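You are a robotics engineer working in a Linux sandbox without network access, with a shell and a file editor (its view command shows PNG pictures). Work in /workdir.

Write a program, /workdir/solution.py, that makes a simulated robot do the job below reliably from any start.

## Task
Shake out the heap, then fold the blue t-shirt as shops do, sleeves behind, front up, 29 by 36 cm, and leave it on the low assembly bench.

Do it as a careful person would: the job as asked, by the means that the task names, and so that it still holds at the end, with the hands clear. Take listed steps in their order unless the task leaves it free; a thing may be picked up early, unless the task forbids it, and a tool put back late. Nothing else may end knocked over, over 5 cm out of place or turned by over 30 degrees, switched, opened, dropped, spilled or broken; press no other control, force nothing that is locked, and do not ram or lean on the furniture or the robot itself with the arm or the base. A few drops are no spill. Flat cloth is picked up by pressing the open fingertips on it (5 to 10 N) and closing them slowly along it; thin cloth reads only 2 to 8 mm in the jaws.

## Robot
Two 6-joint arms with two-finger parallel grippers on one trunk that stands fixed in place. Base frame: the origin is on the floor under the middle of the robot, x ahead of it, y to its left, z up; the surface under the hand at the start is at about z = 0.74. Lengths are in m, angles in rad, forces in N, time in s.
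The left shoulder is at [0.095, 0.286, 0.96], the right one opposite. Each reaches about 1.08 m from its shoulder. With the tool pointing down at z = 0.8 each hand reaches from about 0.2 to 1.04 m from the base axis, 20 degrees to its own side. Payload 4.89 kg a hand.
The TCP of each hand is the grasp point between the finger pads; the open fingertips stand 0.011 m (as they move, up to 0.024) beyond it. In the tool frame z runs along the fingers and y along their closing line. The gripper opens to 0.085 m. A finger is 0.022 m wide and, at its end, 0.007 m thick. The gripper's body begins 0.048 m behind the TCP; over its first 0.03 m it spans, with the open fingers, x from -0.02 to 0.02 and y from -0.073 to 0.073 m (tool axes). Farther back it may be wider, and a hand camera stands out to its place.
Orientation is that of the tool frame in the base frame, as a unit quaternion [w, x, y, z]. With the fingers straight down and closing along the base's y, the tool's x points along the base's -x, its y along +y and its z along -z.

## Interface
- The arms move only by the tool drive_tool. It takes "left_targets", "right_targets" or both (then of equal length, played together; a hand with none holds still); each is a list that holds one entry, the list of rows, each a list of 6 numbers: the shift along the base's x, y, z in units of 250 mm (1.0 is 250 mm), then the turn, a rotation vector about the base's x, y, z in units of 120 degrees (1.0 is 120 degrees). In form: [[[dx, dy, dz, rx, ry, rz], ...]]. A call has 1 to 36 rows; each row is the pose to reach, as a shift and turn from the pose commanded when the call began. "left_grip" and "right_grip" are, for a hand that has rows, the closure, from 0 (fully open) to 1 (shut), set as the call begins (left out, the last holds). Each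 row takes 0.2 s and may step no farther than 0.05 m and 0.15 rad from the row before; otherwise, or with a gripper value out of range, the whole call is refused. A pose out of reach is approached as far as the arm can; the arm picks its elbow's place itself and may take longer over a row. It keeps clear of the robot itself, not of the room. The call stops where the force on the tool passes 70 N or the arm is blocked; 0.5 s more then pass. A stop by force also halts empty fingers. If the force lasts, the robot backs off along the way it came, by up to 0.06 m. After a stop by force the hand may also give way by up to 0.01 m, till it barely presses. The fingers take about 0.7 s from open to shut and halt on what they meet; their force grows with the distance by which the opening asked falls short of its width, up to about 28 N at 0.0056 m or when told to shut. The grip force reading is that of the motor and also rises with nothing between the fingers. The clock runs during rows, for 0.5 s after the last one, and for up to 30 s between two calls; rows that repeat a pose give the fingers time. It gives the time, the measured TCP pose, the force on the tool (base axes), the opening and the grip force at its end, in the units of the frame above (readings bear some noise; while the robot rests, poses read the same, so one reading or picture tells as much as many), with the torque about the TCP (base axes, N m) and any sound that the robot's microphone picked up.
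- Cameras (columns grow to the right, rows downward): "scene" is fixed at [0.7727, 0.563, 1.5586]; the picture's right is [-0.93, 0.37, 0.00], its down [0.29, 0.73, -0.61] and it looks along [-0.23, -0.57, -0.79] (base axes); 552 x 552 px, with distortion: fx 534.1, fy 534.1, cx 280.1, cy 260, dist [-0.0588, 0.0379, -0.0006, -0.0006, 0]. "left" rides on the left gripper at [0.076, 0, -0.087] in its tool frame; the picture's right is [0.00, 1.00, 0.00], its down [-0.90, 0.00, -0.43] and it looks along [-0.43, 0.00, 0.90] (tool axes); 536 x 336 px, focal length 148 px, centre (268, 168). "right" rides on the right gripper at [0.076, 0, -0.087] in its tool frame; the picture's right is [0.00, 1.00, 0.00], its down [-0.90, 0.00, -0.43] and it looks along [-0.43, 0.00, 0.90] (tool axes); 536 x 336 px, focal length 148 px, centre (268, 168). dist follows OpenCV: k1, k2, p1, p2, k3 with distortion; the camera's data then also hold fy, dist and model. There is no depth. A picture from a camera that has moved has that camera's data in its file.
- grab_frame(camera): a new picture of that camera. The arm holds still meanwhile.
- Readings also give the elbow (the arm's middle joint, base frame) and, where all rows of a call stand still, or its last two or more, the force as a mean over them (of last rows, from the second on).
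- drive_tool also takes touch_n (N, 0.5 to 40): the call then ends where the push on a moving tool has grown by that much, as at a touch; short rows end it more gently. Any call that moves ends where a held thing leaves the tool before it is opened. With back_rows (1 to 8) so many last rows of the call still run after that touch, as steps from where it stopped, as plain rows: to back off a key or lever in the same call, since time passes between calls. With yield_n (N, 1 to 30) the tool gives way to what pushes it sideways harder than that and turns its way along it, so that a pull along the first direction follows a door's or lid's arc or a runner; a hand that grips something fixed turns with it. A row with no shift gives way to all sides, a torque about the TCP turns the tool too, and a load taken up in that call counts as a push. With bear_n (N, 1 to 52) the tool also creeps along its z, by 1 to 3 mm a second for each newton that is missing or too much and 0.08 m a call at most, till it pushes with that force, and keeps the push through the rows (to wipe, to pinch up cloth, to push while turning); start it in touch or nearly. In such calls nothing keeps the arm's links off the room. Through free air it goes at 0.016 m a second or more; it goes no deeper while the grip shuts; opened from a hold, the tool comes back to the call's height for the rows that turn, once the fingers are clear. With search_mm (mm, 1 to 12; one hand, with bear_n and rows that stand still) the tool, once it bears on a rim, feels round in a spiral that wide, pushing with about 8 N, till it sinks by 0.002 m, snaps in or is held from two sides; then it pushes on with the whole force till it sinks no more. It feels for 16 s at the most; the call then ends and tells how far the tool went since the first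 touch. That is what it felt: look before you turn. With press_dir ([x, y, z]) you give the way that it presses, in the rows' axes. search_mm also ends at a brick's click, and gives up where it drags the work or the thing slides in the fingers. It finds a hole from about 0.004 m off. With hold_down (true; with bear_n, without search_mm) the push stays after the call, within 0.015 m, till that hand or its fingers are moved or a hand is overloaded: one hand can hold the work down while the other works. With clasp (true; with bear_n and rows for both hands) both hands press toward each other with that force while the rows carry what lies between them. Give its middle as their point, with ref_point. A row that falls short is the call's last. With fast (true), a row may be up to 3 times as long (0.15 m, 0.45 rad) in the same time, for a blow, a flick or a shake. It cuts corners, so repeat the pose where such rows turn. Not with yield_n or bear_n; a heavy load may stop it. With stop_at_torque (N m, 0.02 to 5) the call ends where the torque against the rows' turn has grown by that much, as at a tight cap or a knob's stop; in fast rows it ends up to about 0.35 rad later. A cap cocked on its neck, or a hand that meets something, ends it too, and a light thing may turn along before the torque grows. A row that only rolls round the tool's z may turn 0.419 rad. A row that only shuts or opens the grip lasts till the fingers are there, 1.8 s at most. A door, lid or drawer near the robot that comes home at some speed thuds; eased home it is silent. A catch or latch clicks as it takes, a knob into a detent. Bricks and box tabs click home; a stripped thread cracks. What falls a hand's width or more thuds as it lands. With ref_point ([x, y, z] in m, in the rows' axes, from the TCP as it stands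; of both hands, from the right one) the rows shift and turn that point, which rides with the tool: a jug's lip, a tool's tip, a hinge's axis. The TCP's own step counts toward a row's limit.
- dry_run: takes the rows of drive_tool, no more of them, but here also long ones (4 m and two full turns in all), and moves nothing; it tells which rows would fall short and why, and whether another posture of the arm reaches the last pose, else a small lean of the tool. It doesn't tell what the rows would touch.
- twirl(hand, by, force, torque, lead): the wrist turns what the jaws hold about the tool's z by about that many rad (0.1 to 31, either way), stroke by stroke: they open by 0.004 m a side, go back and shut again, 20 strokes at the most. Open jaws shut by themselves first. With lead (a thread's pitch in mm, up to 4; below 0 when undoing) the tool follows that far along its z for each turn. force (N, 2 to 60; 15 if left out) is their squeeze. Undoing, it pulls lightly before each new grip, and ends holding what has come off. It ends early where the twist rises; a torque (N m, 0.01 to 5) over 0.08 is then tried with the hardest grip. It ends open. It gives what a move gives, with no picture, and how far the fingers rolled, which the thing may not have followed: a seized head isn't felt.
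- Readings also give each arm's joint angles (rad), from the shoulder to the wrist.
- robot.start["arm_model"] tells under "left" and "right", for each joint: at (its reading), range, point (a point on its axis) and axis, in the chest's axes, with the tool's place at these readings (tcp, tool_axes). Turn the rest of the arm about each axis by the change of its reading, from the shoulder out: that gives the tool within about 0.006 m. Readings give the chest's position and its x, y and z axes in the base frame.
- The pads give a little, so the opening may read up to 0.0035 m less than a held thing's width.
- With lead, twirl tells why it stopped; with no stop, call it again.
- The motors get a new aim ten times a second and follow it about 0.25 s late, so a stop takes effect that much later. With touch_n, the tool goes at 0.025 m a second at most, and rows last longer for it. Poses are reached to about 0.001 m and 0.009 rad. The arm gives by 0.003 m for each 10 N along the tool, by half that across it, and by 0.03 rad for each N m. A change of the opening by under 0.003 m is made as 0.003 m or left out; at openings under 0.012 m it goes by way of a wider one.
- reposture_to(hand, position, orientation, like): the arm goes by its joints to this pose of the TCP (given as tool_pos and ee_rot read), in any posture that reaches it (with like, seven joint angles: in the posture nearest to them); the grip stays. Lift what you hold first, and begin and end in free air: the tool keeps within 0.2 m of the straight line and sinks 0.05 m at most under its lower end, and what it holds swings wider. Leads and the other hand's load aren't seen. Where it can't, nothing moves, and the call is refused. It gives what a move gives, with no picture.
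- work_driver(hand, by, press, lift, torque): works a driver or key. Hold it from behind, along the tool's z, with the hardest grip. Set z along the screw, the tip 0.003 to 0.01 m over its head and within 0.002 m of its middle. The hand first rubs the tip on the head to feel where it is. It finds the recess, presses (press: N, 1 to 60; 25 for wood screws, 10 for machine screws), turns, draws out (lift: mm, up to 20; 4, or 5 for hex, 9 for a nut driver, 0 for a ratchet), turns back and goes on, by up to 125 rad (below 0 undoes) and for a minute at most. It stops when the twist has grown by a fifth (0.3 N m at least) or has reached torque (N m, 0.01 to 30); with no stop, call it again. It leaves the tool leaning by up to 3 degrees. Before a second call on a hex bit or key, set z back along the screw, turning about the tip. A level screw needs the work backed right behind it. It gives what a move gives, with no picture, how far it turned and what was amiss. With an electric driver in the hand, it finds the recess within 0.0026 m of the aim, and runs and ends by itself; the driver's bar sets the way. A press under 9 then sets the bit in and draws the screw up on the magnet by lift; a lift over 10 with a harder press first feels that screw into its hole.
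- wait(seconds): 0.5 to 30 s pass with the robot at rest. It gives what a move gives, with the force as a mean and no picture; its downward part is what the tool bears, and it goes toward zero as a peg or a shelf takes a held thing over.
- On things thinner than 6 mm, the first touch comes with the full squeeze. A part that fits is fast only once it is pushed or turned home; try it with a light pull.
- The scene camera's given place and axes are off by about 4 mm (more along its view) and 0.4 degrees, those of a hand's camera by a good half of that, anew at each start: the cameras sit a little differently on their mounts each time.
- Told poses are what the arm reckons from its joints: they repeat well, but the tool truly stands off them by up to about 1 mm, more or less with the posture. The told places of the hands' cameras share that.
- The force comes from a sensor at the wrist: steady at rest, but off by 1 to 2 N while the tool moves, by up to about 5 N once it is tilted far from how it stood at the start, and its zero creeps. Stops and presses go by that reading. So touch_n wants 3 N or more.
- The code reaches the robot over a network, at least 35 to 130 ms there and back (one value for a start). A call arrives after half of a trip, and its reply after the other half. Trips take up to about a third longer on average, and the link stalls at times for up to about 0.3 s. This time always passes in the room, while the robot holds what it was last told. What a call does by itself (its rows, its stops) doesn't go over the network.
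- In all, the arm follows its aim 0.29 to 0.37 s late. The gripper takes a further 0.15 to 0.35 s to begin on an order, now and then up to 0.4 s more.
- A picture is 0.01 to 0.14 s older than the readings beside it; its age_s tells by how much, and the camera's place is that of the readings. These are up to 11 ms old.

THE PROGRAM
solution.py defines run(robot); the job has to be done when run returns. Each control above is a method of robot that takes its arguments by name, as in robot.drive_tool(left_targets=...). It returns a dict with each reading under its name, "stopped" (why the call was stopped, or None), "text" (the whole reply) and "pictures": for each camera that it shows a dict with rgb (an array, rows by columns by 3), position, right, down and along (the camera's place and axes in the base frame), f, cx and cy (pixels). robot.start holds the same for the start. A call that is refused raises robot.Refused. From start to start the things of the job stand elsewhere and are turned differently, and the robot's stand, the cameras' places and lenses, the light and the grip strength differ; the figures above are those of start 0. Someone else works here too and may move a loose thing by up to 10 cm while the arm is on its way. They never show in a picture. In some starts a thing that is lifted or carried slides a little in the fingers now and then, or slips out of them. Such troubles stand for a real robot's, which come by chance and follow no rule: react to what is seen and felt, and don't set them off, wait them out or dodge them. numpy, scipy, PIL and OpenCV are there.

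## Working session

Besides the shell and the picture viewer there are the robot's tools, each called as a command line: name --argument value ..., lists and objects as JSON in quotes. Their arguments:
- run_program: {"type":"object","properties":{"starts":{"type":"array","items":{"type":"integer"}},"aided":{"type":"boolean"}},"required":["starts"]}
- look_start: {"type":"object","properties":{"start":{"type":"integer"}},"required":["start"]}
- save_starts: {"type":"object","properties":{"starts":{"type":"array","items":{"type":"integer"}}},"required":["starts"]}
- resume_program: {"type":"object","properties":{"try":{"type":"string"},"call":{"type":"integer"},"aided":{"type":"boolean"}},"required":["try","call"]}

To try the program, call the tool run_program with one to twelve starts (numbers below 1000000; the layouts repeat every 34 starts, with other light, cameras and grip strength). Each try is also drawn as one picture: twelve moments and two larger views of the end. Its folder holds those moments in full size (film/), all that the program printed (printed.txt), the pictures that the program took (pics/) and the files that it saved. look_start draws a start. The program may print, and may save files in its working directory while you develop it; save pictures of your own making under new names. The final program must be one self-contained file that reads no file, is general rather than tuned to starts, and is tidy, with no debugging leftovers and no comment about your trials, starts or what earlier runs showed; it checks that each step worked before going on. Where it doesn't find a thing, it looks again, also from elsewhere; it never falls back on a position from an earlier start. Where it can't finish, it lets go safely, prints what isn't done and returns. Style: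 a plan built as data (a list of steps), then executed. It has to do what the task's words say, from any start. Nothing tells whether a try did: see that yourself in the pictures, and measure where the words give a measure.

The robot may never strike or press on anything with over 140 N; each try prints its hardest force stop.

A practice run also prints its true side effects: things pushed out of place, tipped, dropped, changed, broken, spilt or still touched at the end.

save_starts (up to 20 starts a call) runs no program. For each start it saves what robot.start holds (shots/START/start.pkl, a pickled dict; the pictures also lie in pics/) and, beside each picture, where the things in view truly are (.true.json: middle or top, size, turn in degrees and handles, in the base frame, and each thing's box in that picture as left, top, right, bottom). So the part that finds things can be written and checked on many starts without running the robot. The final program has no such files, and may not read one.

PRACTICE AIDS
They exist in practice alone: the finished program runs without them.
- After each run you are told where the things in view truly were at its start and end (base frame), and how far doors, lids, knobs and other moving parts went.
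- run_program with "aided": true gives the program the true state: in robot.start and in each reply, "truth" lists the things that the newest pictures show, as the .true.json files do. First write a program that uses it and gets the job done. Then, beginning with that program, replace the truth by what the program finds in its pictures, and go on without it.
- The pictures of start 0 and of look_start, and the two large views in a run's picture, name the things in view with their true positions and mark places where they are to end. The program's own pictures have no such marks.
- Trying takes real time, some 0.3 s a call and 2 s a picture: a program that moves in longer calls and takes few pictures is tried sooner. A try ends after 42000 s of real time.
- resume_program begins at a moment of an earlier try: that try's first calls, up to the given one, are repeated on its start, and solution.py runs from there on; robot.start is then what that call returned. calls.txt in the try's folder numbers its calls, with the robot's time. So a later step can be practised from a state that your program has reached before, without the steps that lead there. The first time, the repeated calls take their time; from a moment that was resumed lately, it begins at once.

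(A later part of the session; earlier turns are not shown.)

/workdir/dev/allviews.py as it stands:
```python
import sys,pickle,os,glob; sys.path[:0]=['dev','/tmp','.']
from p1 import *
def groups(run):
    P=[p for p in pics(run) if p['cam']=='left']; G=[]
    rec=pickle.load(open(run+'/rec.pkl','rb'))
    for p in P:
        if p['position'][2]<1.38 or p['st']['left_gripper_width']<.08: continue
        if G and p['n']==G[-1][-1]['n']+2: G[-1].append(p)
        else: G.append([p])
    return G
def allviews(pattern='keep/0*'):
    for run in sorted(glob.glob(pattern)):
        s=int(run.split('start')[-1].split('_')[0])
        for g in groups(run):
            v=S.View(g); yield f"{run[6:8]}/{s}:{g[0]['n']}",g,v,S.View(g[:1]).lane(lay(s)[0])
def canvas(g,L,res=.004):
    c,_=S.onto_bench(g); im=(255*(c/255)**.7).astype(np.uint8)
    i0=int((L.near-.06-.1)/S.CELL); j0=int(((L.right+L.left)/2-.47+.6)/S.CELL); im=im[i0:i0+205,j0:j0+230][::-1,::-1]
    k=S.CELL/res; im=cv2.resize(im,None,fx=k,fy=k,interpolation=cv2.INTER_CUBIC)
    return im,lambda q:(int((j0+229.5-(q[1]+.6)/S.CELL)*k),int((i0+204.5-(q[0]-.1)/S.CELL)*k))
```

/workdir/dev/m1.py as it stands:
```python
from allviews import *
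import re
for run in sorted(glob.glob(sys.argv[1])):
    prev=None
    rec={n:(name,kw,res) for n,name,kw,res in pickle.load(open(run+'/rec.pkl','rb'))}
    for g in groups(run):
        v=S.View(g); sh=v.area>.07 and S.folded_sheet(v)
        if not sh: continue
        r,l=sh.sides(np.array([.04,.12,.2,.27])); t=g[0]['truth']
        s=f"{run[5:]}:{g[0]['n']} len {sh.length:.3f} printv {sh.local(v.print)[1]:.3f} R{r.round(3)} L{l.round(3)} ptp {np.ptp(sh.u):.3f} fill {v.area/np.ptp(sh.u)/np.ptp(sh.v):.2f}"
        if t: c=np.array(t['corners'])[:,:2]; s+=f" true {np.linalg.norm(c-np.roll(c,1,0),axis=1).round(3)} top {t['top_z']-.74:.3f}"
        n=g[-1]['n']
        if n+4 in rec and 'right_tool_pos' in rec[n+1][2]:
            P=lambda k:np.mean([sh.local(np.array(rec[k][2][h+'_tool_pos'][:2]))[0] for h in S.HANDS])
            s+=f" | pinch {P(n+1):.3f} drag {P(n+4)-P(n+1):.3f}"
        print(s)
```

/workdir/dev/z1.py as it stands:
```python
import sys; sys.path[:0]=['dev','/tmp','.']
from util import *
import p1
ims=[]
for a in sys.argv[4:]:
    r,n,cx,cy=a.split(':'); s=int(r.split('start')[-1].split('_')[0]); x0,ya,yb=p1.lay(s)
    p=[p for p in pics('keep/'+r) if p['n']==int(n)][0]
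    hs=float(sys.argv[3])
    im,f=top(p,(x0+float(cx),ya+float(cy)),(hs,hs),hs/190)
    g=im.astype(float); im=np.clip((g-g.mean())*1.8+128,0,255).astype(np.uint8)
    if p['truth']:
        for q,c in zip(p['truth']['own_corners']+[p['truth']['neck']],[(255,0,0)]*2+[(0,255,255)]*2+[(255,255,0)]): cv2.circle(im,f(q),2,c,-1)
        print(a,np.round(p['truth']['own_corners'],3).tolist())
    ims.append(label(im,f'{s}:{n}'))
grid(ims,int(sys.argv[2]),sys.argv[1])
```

View /workdir/v/a.png

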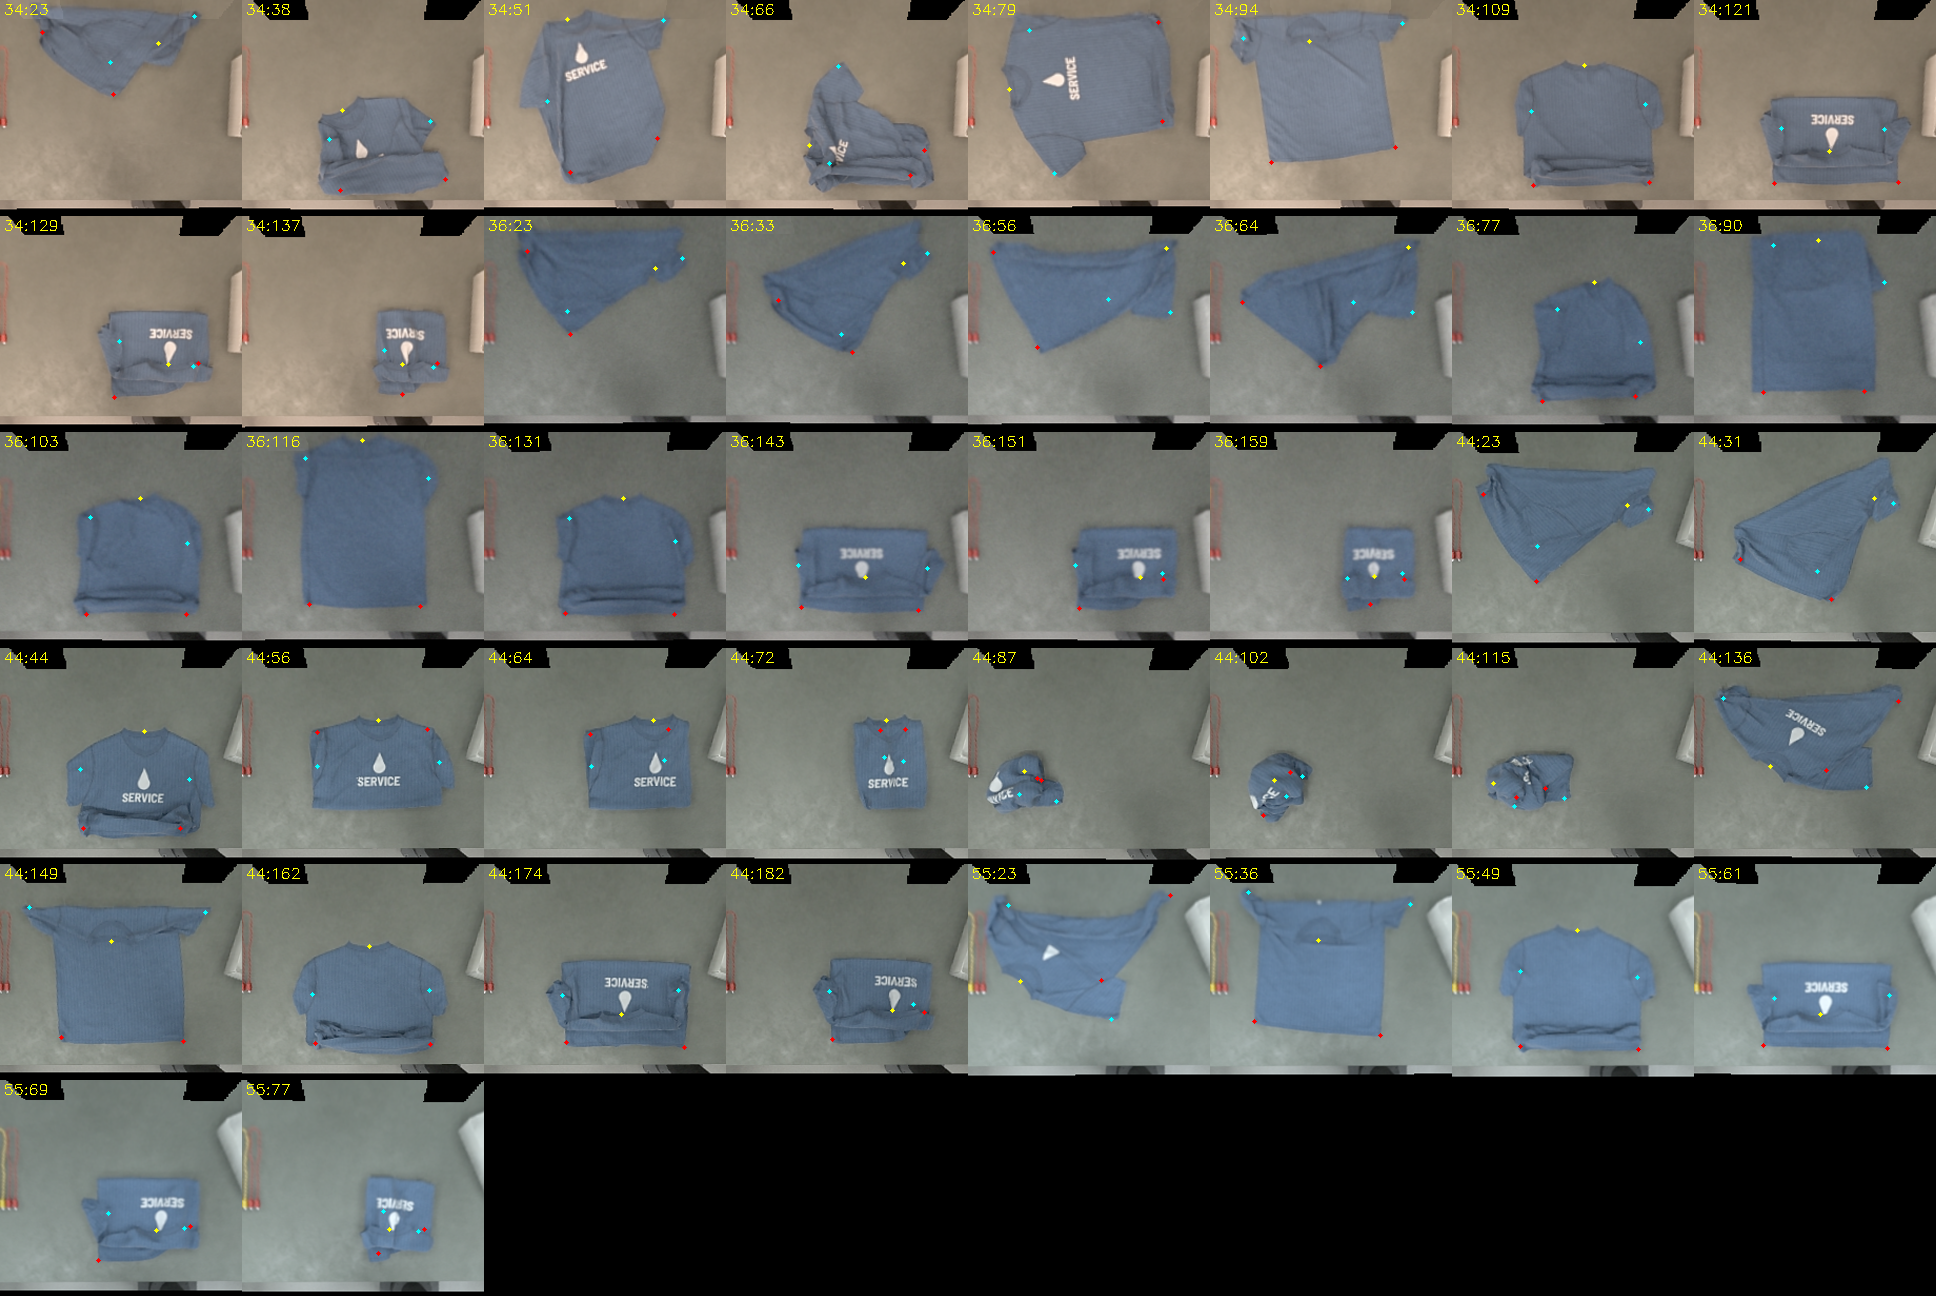

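View /workdir/v/b.png

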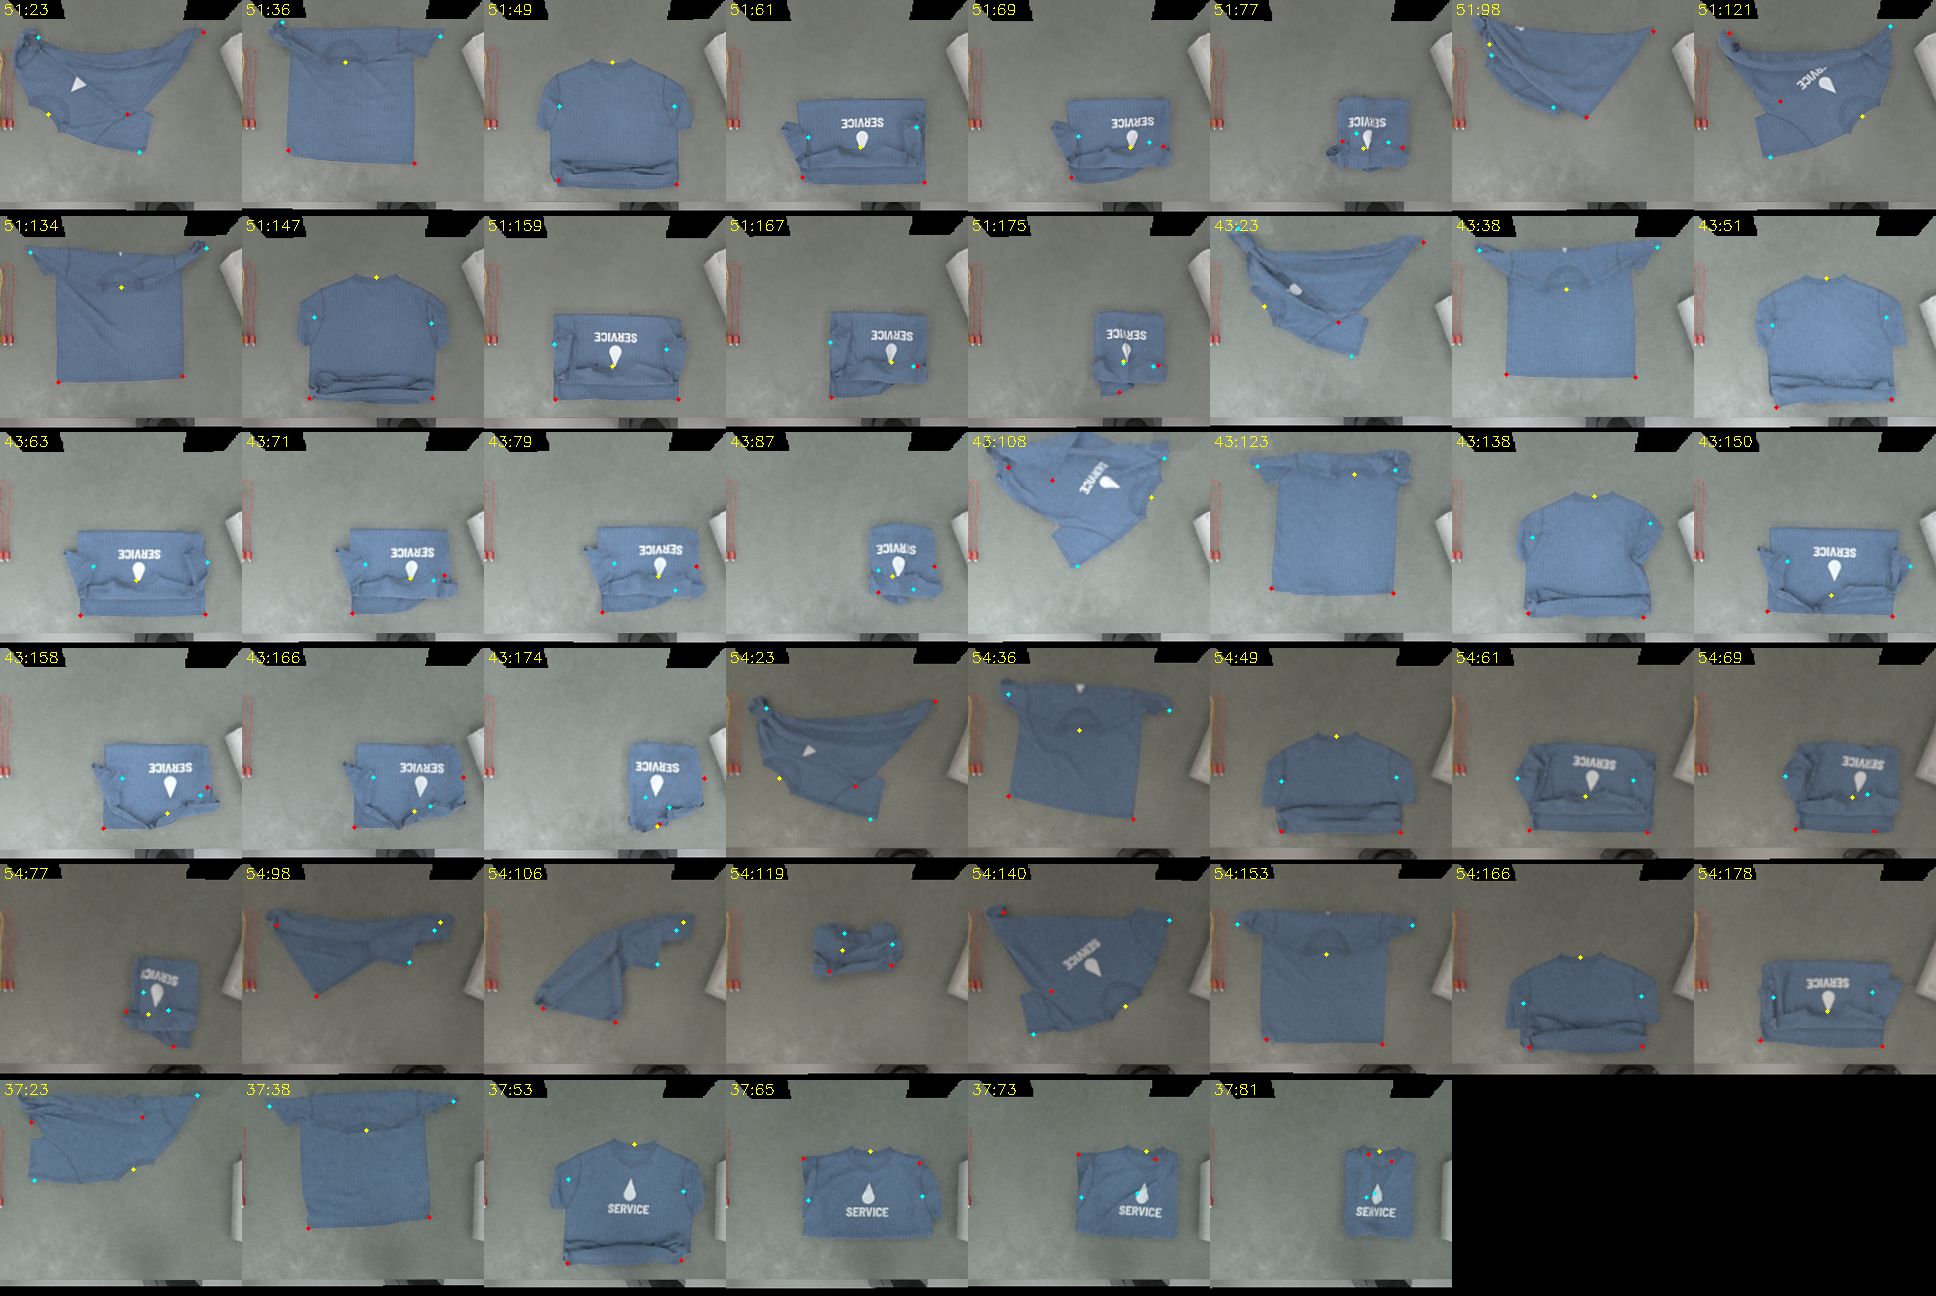

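View /workdir/v/c.png

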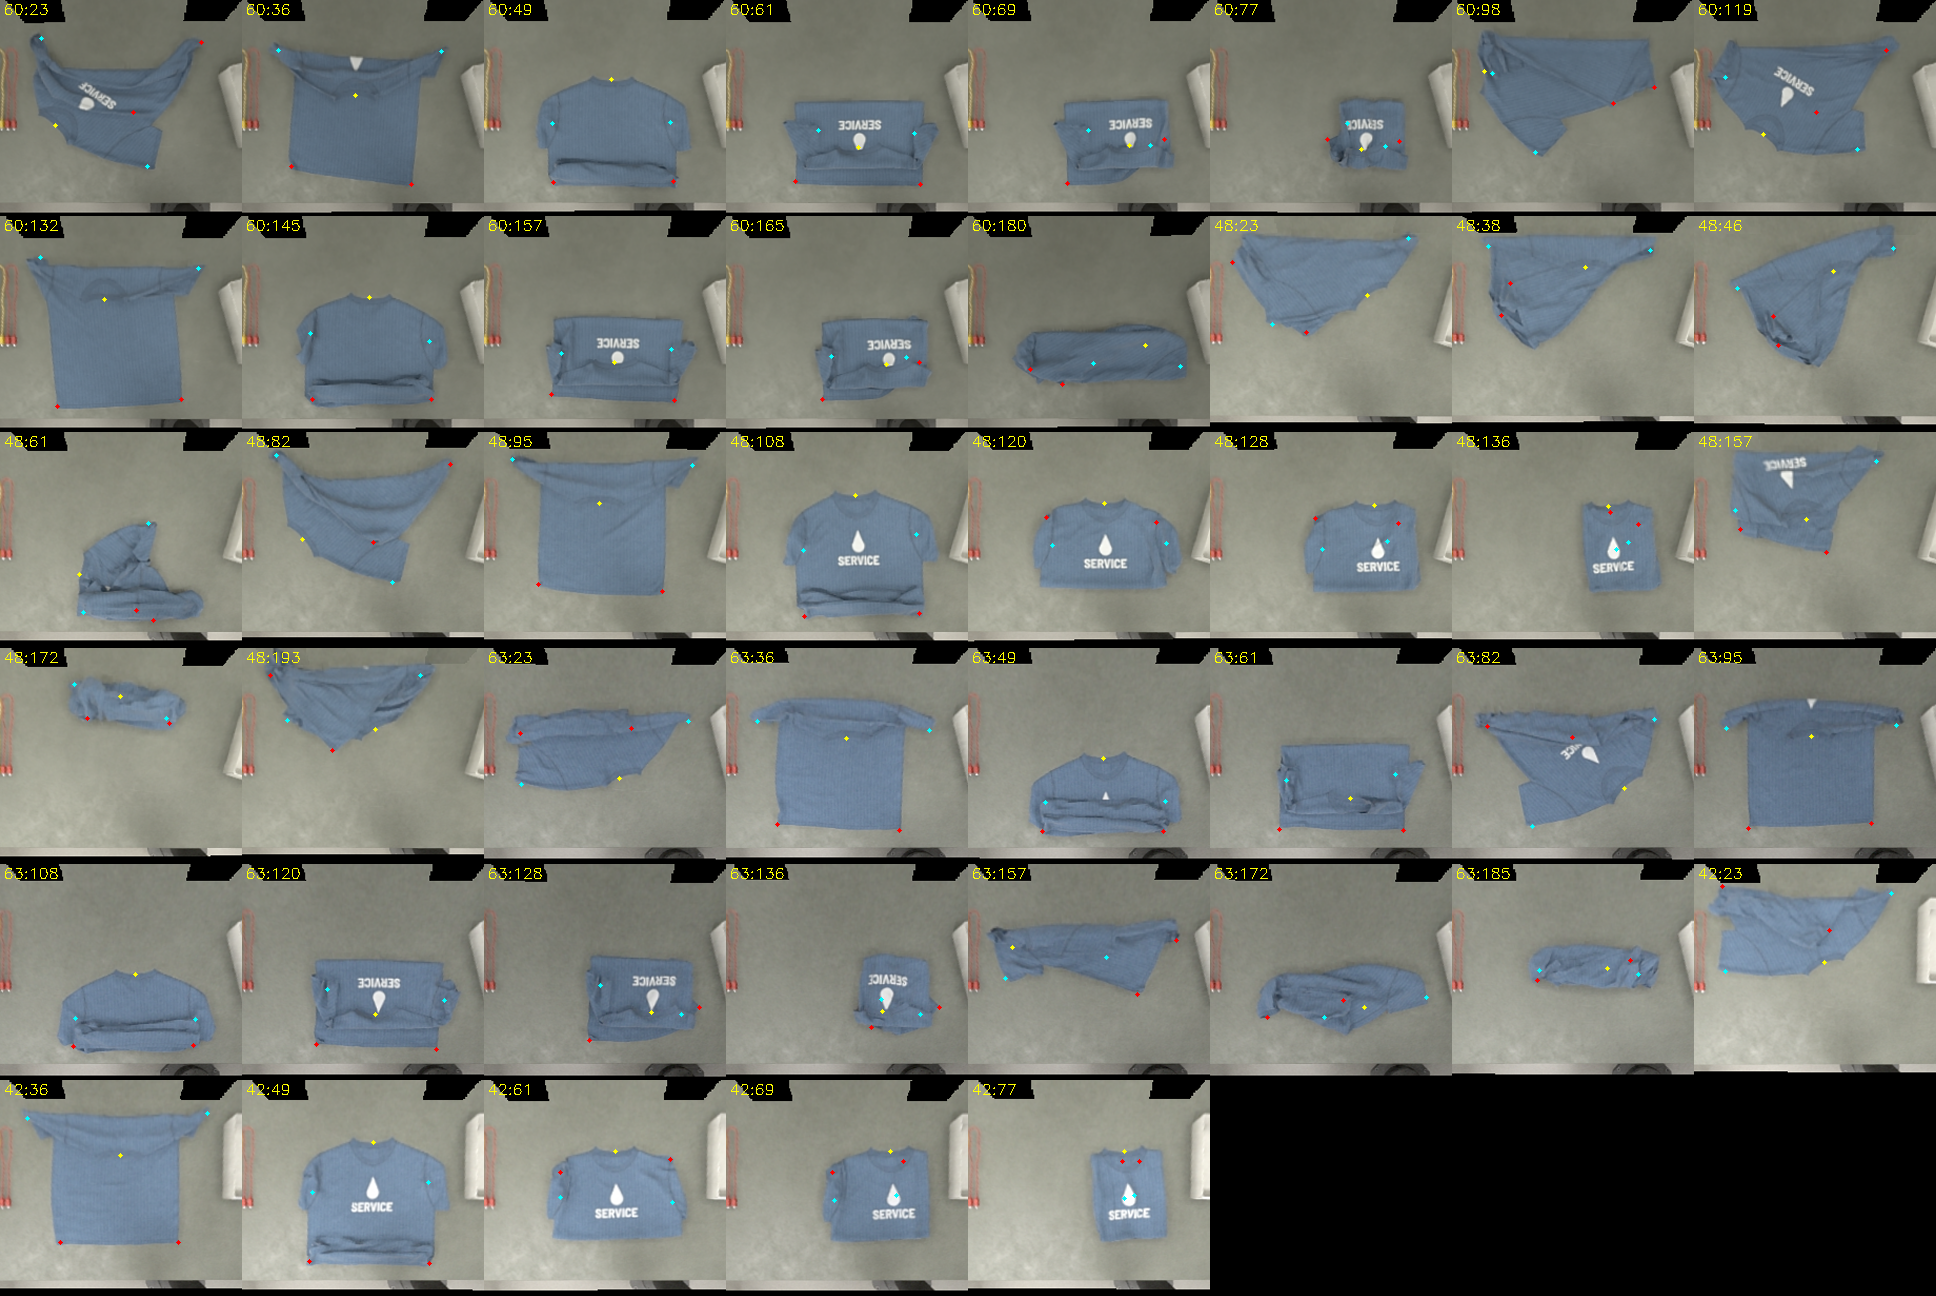

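```bash
cd /workdir; python3 dev/m1.py 'keep/016*[37|44|48|42]' | grep -E "start(37|44|48|42)" | cut -c1-230; python3 dev/z1.py v/a.png 4 0.27 016_start44:64:0.3:0.25 016_start37:73:0.3:0.25 016_start48:128:0.3:0.25 016_start42:69:0.3:0.25 016_start44:72:0.3:0.25 016_start37:81:0.3:0.25 016_start48:136:0.3:0.25 016_start42:77:0.3:0.25 016_start44:56:0.3:0.33 016_start37:65:0.3:0.33 016_start48:120:0.3:0.33 016_start42:61:0.3:0.33 >/dev/null; for s in 44:65,72 37:74,81 48:129,136 42:70,77; do r=${s#*:}; awk -v a=${r%,*} -v b=${r#*,} '$1>=a && $1<=b && $1 ~ /^[0-9]+$/' keep/016_start${s%:*}/log.txt | cut -c1-170; echo; done
```

```text
016_start37:65 len 0.349 printv 0.123 R[-0.246 -0.282 -0.27  -0.234] L[0.24  0.248 0.236 0.244] ptp 0.528 fill 0.89 true [0.293 0.484 0.305 0.445] top 0.030 | pinch -0.138 drag -0.104
016_start37:73 len 0.348 printv 0.121 R[-0.142 -0.139 -0.14  -0.137] L[0.245 0.248 0.243 0.249] ptp 0.393 fill 0.92 true [0.37  0.319 0.38  0.293] top 0.036 | pinch 0.118 drag 0.015
016_start37:81 len 0.342 printv 0.114 R[-0.149 -0.141 -0.14  -0.136] L[0.117 0.118 0.123 0.127] ptp 0.276 fill 0.92 true [0.228 0.321 0.264 0.311] top 0.052
016_start42:61 len 0.352 printv 0.124 R[-0.25  -0.269 -0.252 -0.227] L[0.244 0.265 0.25  0.236] ptp 0.533 fill 0.87 true [0.259 0.485 0.299 0.459] top 0.040 | pinch -0.137 drag -0.114
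016_start42:69 len 0.351 printv 0.122 R[-0.135 -0.139 -0.139 -0.138] L[0.24  0.268 0.256 0.249] ptp 0.409 fill 0.90 true [0.268 0.366 0.32  0.383] top 0.039 | pinch 0.119 drag 0.015
016_start42:77 len 0.350 printv 0.124 R[-0.139 -0.145 -0.142 -0.139] L[0.124 0.134 0.133 0.128] ptp 0.281 fill 0.94 true [0.323 0.246 0.321 0.269] top 0.038
016_start44:56 len 0.354 printv 0.128 R[-0.239 -0.29  -0.272 -0.239] L[0.252 0.249 0.25  0.256] ptp 0.544 fill 0.87 true [0.294 0.477 0.291 0.456] top 0.036 | pinch -0.138 drag -0.107
016_start44:64 len 0.352 printv 0.125 R[-0.133 -0.137 -0.137 -0.132] L[0.258 0.258 0.262 0.266] ptp 0.404 fill 0.92 true [0.292 0.365 0.318 0.389] top 0.041 | pinch 0.121 drag 0.016
016_start44:136 len 0.371 printv 0.118 R[-0.384 -0.306 -0.227 -0.25 ] L[0.312 0.274 0.216 0.125] ptp 0.712 fill 0.61 true [0.277 0.47  0.392 0.676] top 0.044 | pinch 0.041 drag -0.043
016_start44:174 len 0.333 printv 0.107 R[-0.241 -0.239 -0.233 -0.231] L[0.245 0.299 0.273 0.227] ptp 0.544 fill 0.89 true [0.312 0.443 0.315 0.478] top 0.058 | pinch -0.138 drag -0.081
016_start44:182 len 0.332 printv 0.105 R[-0.135 -0.136 -0.146 -0.07 ] L[0.252 0.307 0.282 0.237] ptp 0.463 fill 0.81 true [0.31  0.368 0.243 0.378] top 0.066 | pinch 0.118 drag 0.015
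016_start48:120 len 0.341 printv 0.120 R[-0.236 -0.29  -0.276 -0.23 ] L[0.246 0.272 0.266 0.228] ptp 0.565 fill 0.85 true [0.272 0.474 0.235 0.476] top 0.039 | pinch -0.138 drag -0.098
016_start48:128 len 0.343 printv 0.116 R[-0.159 -0.154 -0.148 -0.15 ] L[0.247 0.277 0.274 0.24 ] ptp 0.438 fill 0.89 true [0.283 0.393 0.282 0.383] top 0.045 | pinch 0.104 drag 0.015
016_start48:157 len 0.375 printv 0.059 R[-0.337 -0.263 -0.201 -0.183] L[0.205 0.207 0.213 0.18 ] ptp 0.575 fill 0.67 true [0.339 0.431 0.548 0.304] top 0.049 | pinch 0.003 drag -0.145
65 [5882] t=141.8 pinch n=10 L(0.636 0.448 0.769) w49.9 F(0.0 0.3 1.6) R(0.409 0.436 0.768) w49.9 F(-0.5 0.1 0.9) 
66 [5945] t=143.1 pinch n=3 L(0.636 0.448 0.768) w50.4 F(-1.1 0.2 6.6) R(0.409 0.436 0.766) w50.4 F(-1.0 -1.3 6.2) 
67 [6386] t=148.8 pinch n=1 L(0.636 0.448 0.771) w6.4 F(1.1 0.6 7.6) R(0.409 0.437 0.770) w5.5 F(0.1 0.3 7.2) 
68 [6839] t=152.7 carry n=15 L(0.635 0.464 0.779) w5.3 F(0.0 -1.0 3.2) R(0.408 0.451 0.777) w3.3 F(-0.2 -0.5 1.7) 
69 [6954] t=154.8 release n=1 L(0.634 0.463 0.778) w40.0 F(0.3 0.7 0.3) R(0.408 0.451 0.776) w40.5 F(-1.1 -0.1 0.0) 
70 [7011] t=156.2 release n=3 L(0.634 0.463 0.940) w40.0 F(0.4 0.8 0.1) R(0.408 0.451 0.870) w40.5 F(-1.3 0.6 -0.7) 
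71 [7016] t=158.7 survey n=6 L(0.580 0.496 1.360) w84.7 F(-0.1 -0.1 -0.3) R(0.419 -0.340 1.100) w85.1 F(-0.8 0.4 0.0) 
72 pic left survey (0.26, [[0.676, 0.383, 0.742], [0.679, 0.289, 0.741], [0.558, 0.297, 0.741], [0.573, 0.369, 0.741]], [0.713, 0.359, 0.747])

74 [6143] t=150.5 pinch n=9 L(0.653 0.298 0.768) w50.4 F(0.1 0.4 0.4) R(0.430 0.307 0.768) w50.0 F(-0.3 0.4 0.1) 
75 [6222] t=151.8 pinch n=3 L(0.653 0.298 0.765) w50.8 F(-2.1 0.6 7.5) R(0.430 0.307 0.765) w50.4 F(-0.3 -0.9 7.2) 
76 [6604] t=155.1 pinch n=1 L(0.653 0.298 0.769) w6.3 F(0.8 0.5 6.5) R(0.431 0.307 0.768) w3.5 F(-0.5 -1.0 6.2) 
77 [6958] t=159.1 carry n=15 L(0.653 0.313 0.778) w5.9 F(0.1 -0.2 0.8) R(0.430 0.321 0.780) w3.5 F(0.7 -1.4 4.6) 
78 [7101] t=161.0 release n=1 L(0.653 0.313 0.778) w39.9 F(0.5 0.0 -0.3) R(0.430 0.322 0.780) w39.5 F(-0.4 0.4 1.2) 
79 [7234] t=162.4 release n=3 L(0.653 0.313 0.941) w39.9 F(-0.3 0.0 -0.1) R(0.430 0.321 0.867) w39.5 F(0.1 0.3 -0.2) 
80 [7242] t=164.3 survey n=6 L(0.580 0.372 1.360) w85.1 F(0.2 0.4 -0.6) R(0.419 -0.339 1.100) w84.7 F(-0.3 -0.4 -0.1) 
81 pic left survey (0.25, [[0.707, 0.24, 0.741], [0.682, 0.152, 0.742], [0.559, 0.216, 0.741], [0.542, 0.249, 0.741]], [0.72, 0.197, 0.743])

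129 [11284] t=265.6 pinch n=10 L(0.633 0.345 0.769) w49.9 F(0.3 0.5 0.4) R(0.416 0.337 0.769) w49.9 F(0.5 -0.3 0.7) 
130 [11359] t=267.0 pinch n=3 L(0.633 0.345 0.766) w49.9 F(-1.8 1.2 7.6) R(0.416 0.338 0.766) w49.9 F(0.0 -1.3 6.0) 
131 [11749] t=272.7 pinch n=1 L(0.634 0.345 0.769) w7.3 F(-0.6 2.0 7.1) R(0.416 0.338 0.770) w4.7 F(-0.1 -0.2 6.3) 
132 [11970] t=276.6 carry n=15 L(0.632 0.360 0.779) w7.3 F(-0.3 -0.2 1.0) R(0.415 0.352 0.778) w4.7 F(1.1 -1.5 3.0) 
133 [12048] t=278.2 release n=1 L(0.632 0.360 0.779) w40.0 F(-0.1 0.2 0.2) R(0.415 0.351 0.777) w40.3 F(0.5 -0.3 1.0) 
134 [12094] t=279.5 release n=3 L(0.631 0.359 0.939) w40.0 F(-0.3 1.0 -0.1) R(0.415 0.352 0.870) w40.8 F(0.4 -0.7 0.2) 
135 [12098] t=281.6 survey n=6 L(0.580 0.396 1.360) w85.3 F(0.0 0.3 -0.1) R(0.419 -0.339 1.100) w85.3 F(0.1 -1.1 -0.1) 
136 pic left survey (0.26, [[0.684, 0.273, 0.742], [0.64, 0.166, 0.745], [0.571, 0.202, 0.741], [0.543, 0.25, 0.741]], [0.708, 0.278, 0.756])

70 [7101] t=158.8 pinch n=10 L(0.637 0.364 0.768) w50.4 F(0.7 -1.1 0.8) R(0.412 0.352 0.767) w50.4 F(0.1 0.1 0.3) 
71 [7230] t=160.1 pinch n=3 L(0.638 0.363 0.765) w50.4 F(-1.0 -1.0 7.0) R(0.412 0.352 0.765) w50.8 F(-0.1 -1.6 7.3) 
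72 [7748] t=165.8 pinch n=1 L(0.638 0.363 0.768) w4.4 F(0.3 -1.5 6.9) R(0.412 0.352 0.768) w6.4 F(0.3 -0.5 7.0) 
73 [8035] t=169.7 carry n=15 L(0.636 0.378 0.778) w4.4 F(-0.6 -1.6 0.5) R(0.410 0.367 0.778) w5.9 F(1.1 -1.2 1.2) 
74 [8153] t=171.2 release n=1 L(0.636 0.378 0.777) w40.5 F(0.2 -1.1 -0.1) R(0.411 0.366 0.777) w40.0 F(0.2 0.2 0.3) 
75 [8222] t=172.5 release n=3 L(0.636 0.378 0.940) w40.5 F(0.6 -0.9 -1.0) R(0.410 0.367 0.870) w40.0 F(0.5 0.1 -0.5) 
76 [8230] t=175.4 survey n=6 L(0.581 0.406 1.361) w84.7 F(0.4 -0.4 0.1) R(0.421 -0.340 1.101) w85.1 F(-0.1 0.1 0.2) 
77 pic left survey (0.27, [[0.682, 0.286, 0.744], [0.681, 0.221, 0.743], [0.551, 0.242, 0.749], [0.54, 0.281, 0.76]], [0.719, 0.281, 0.747])
```

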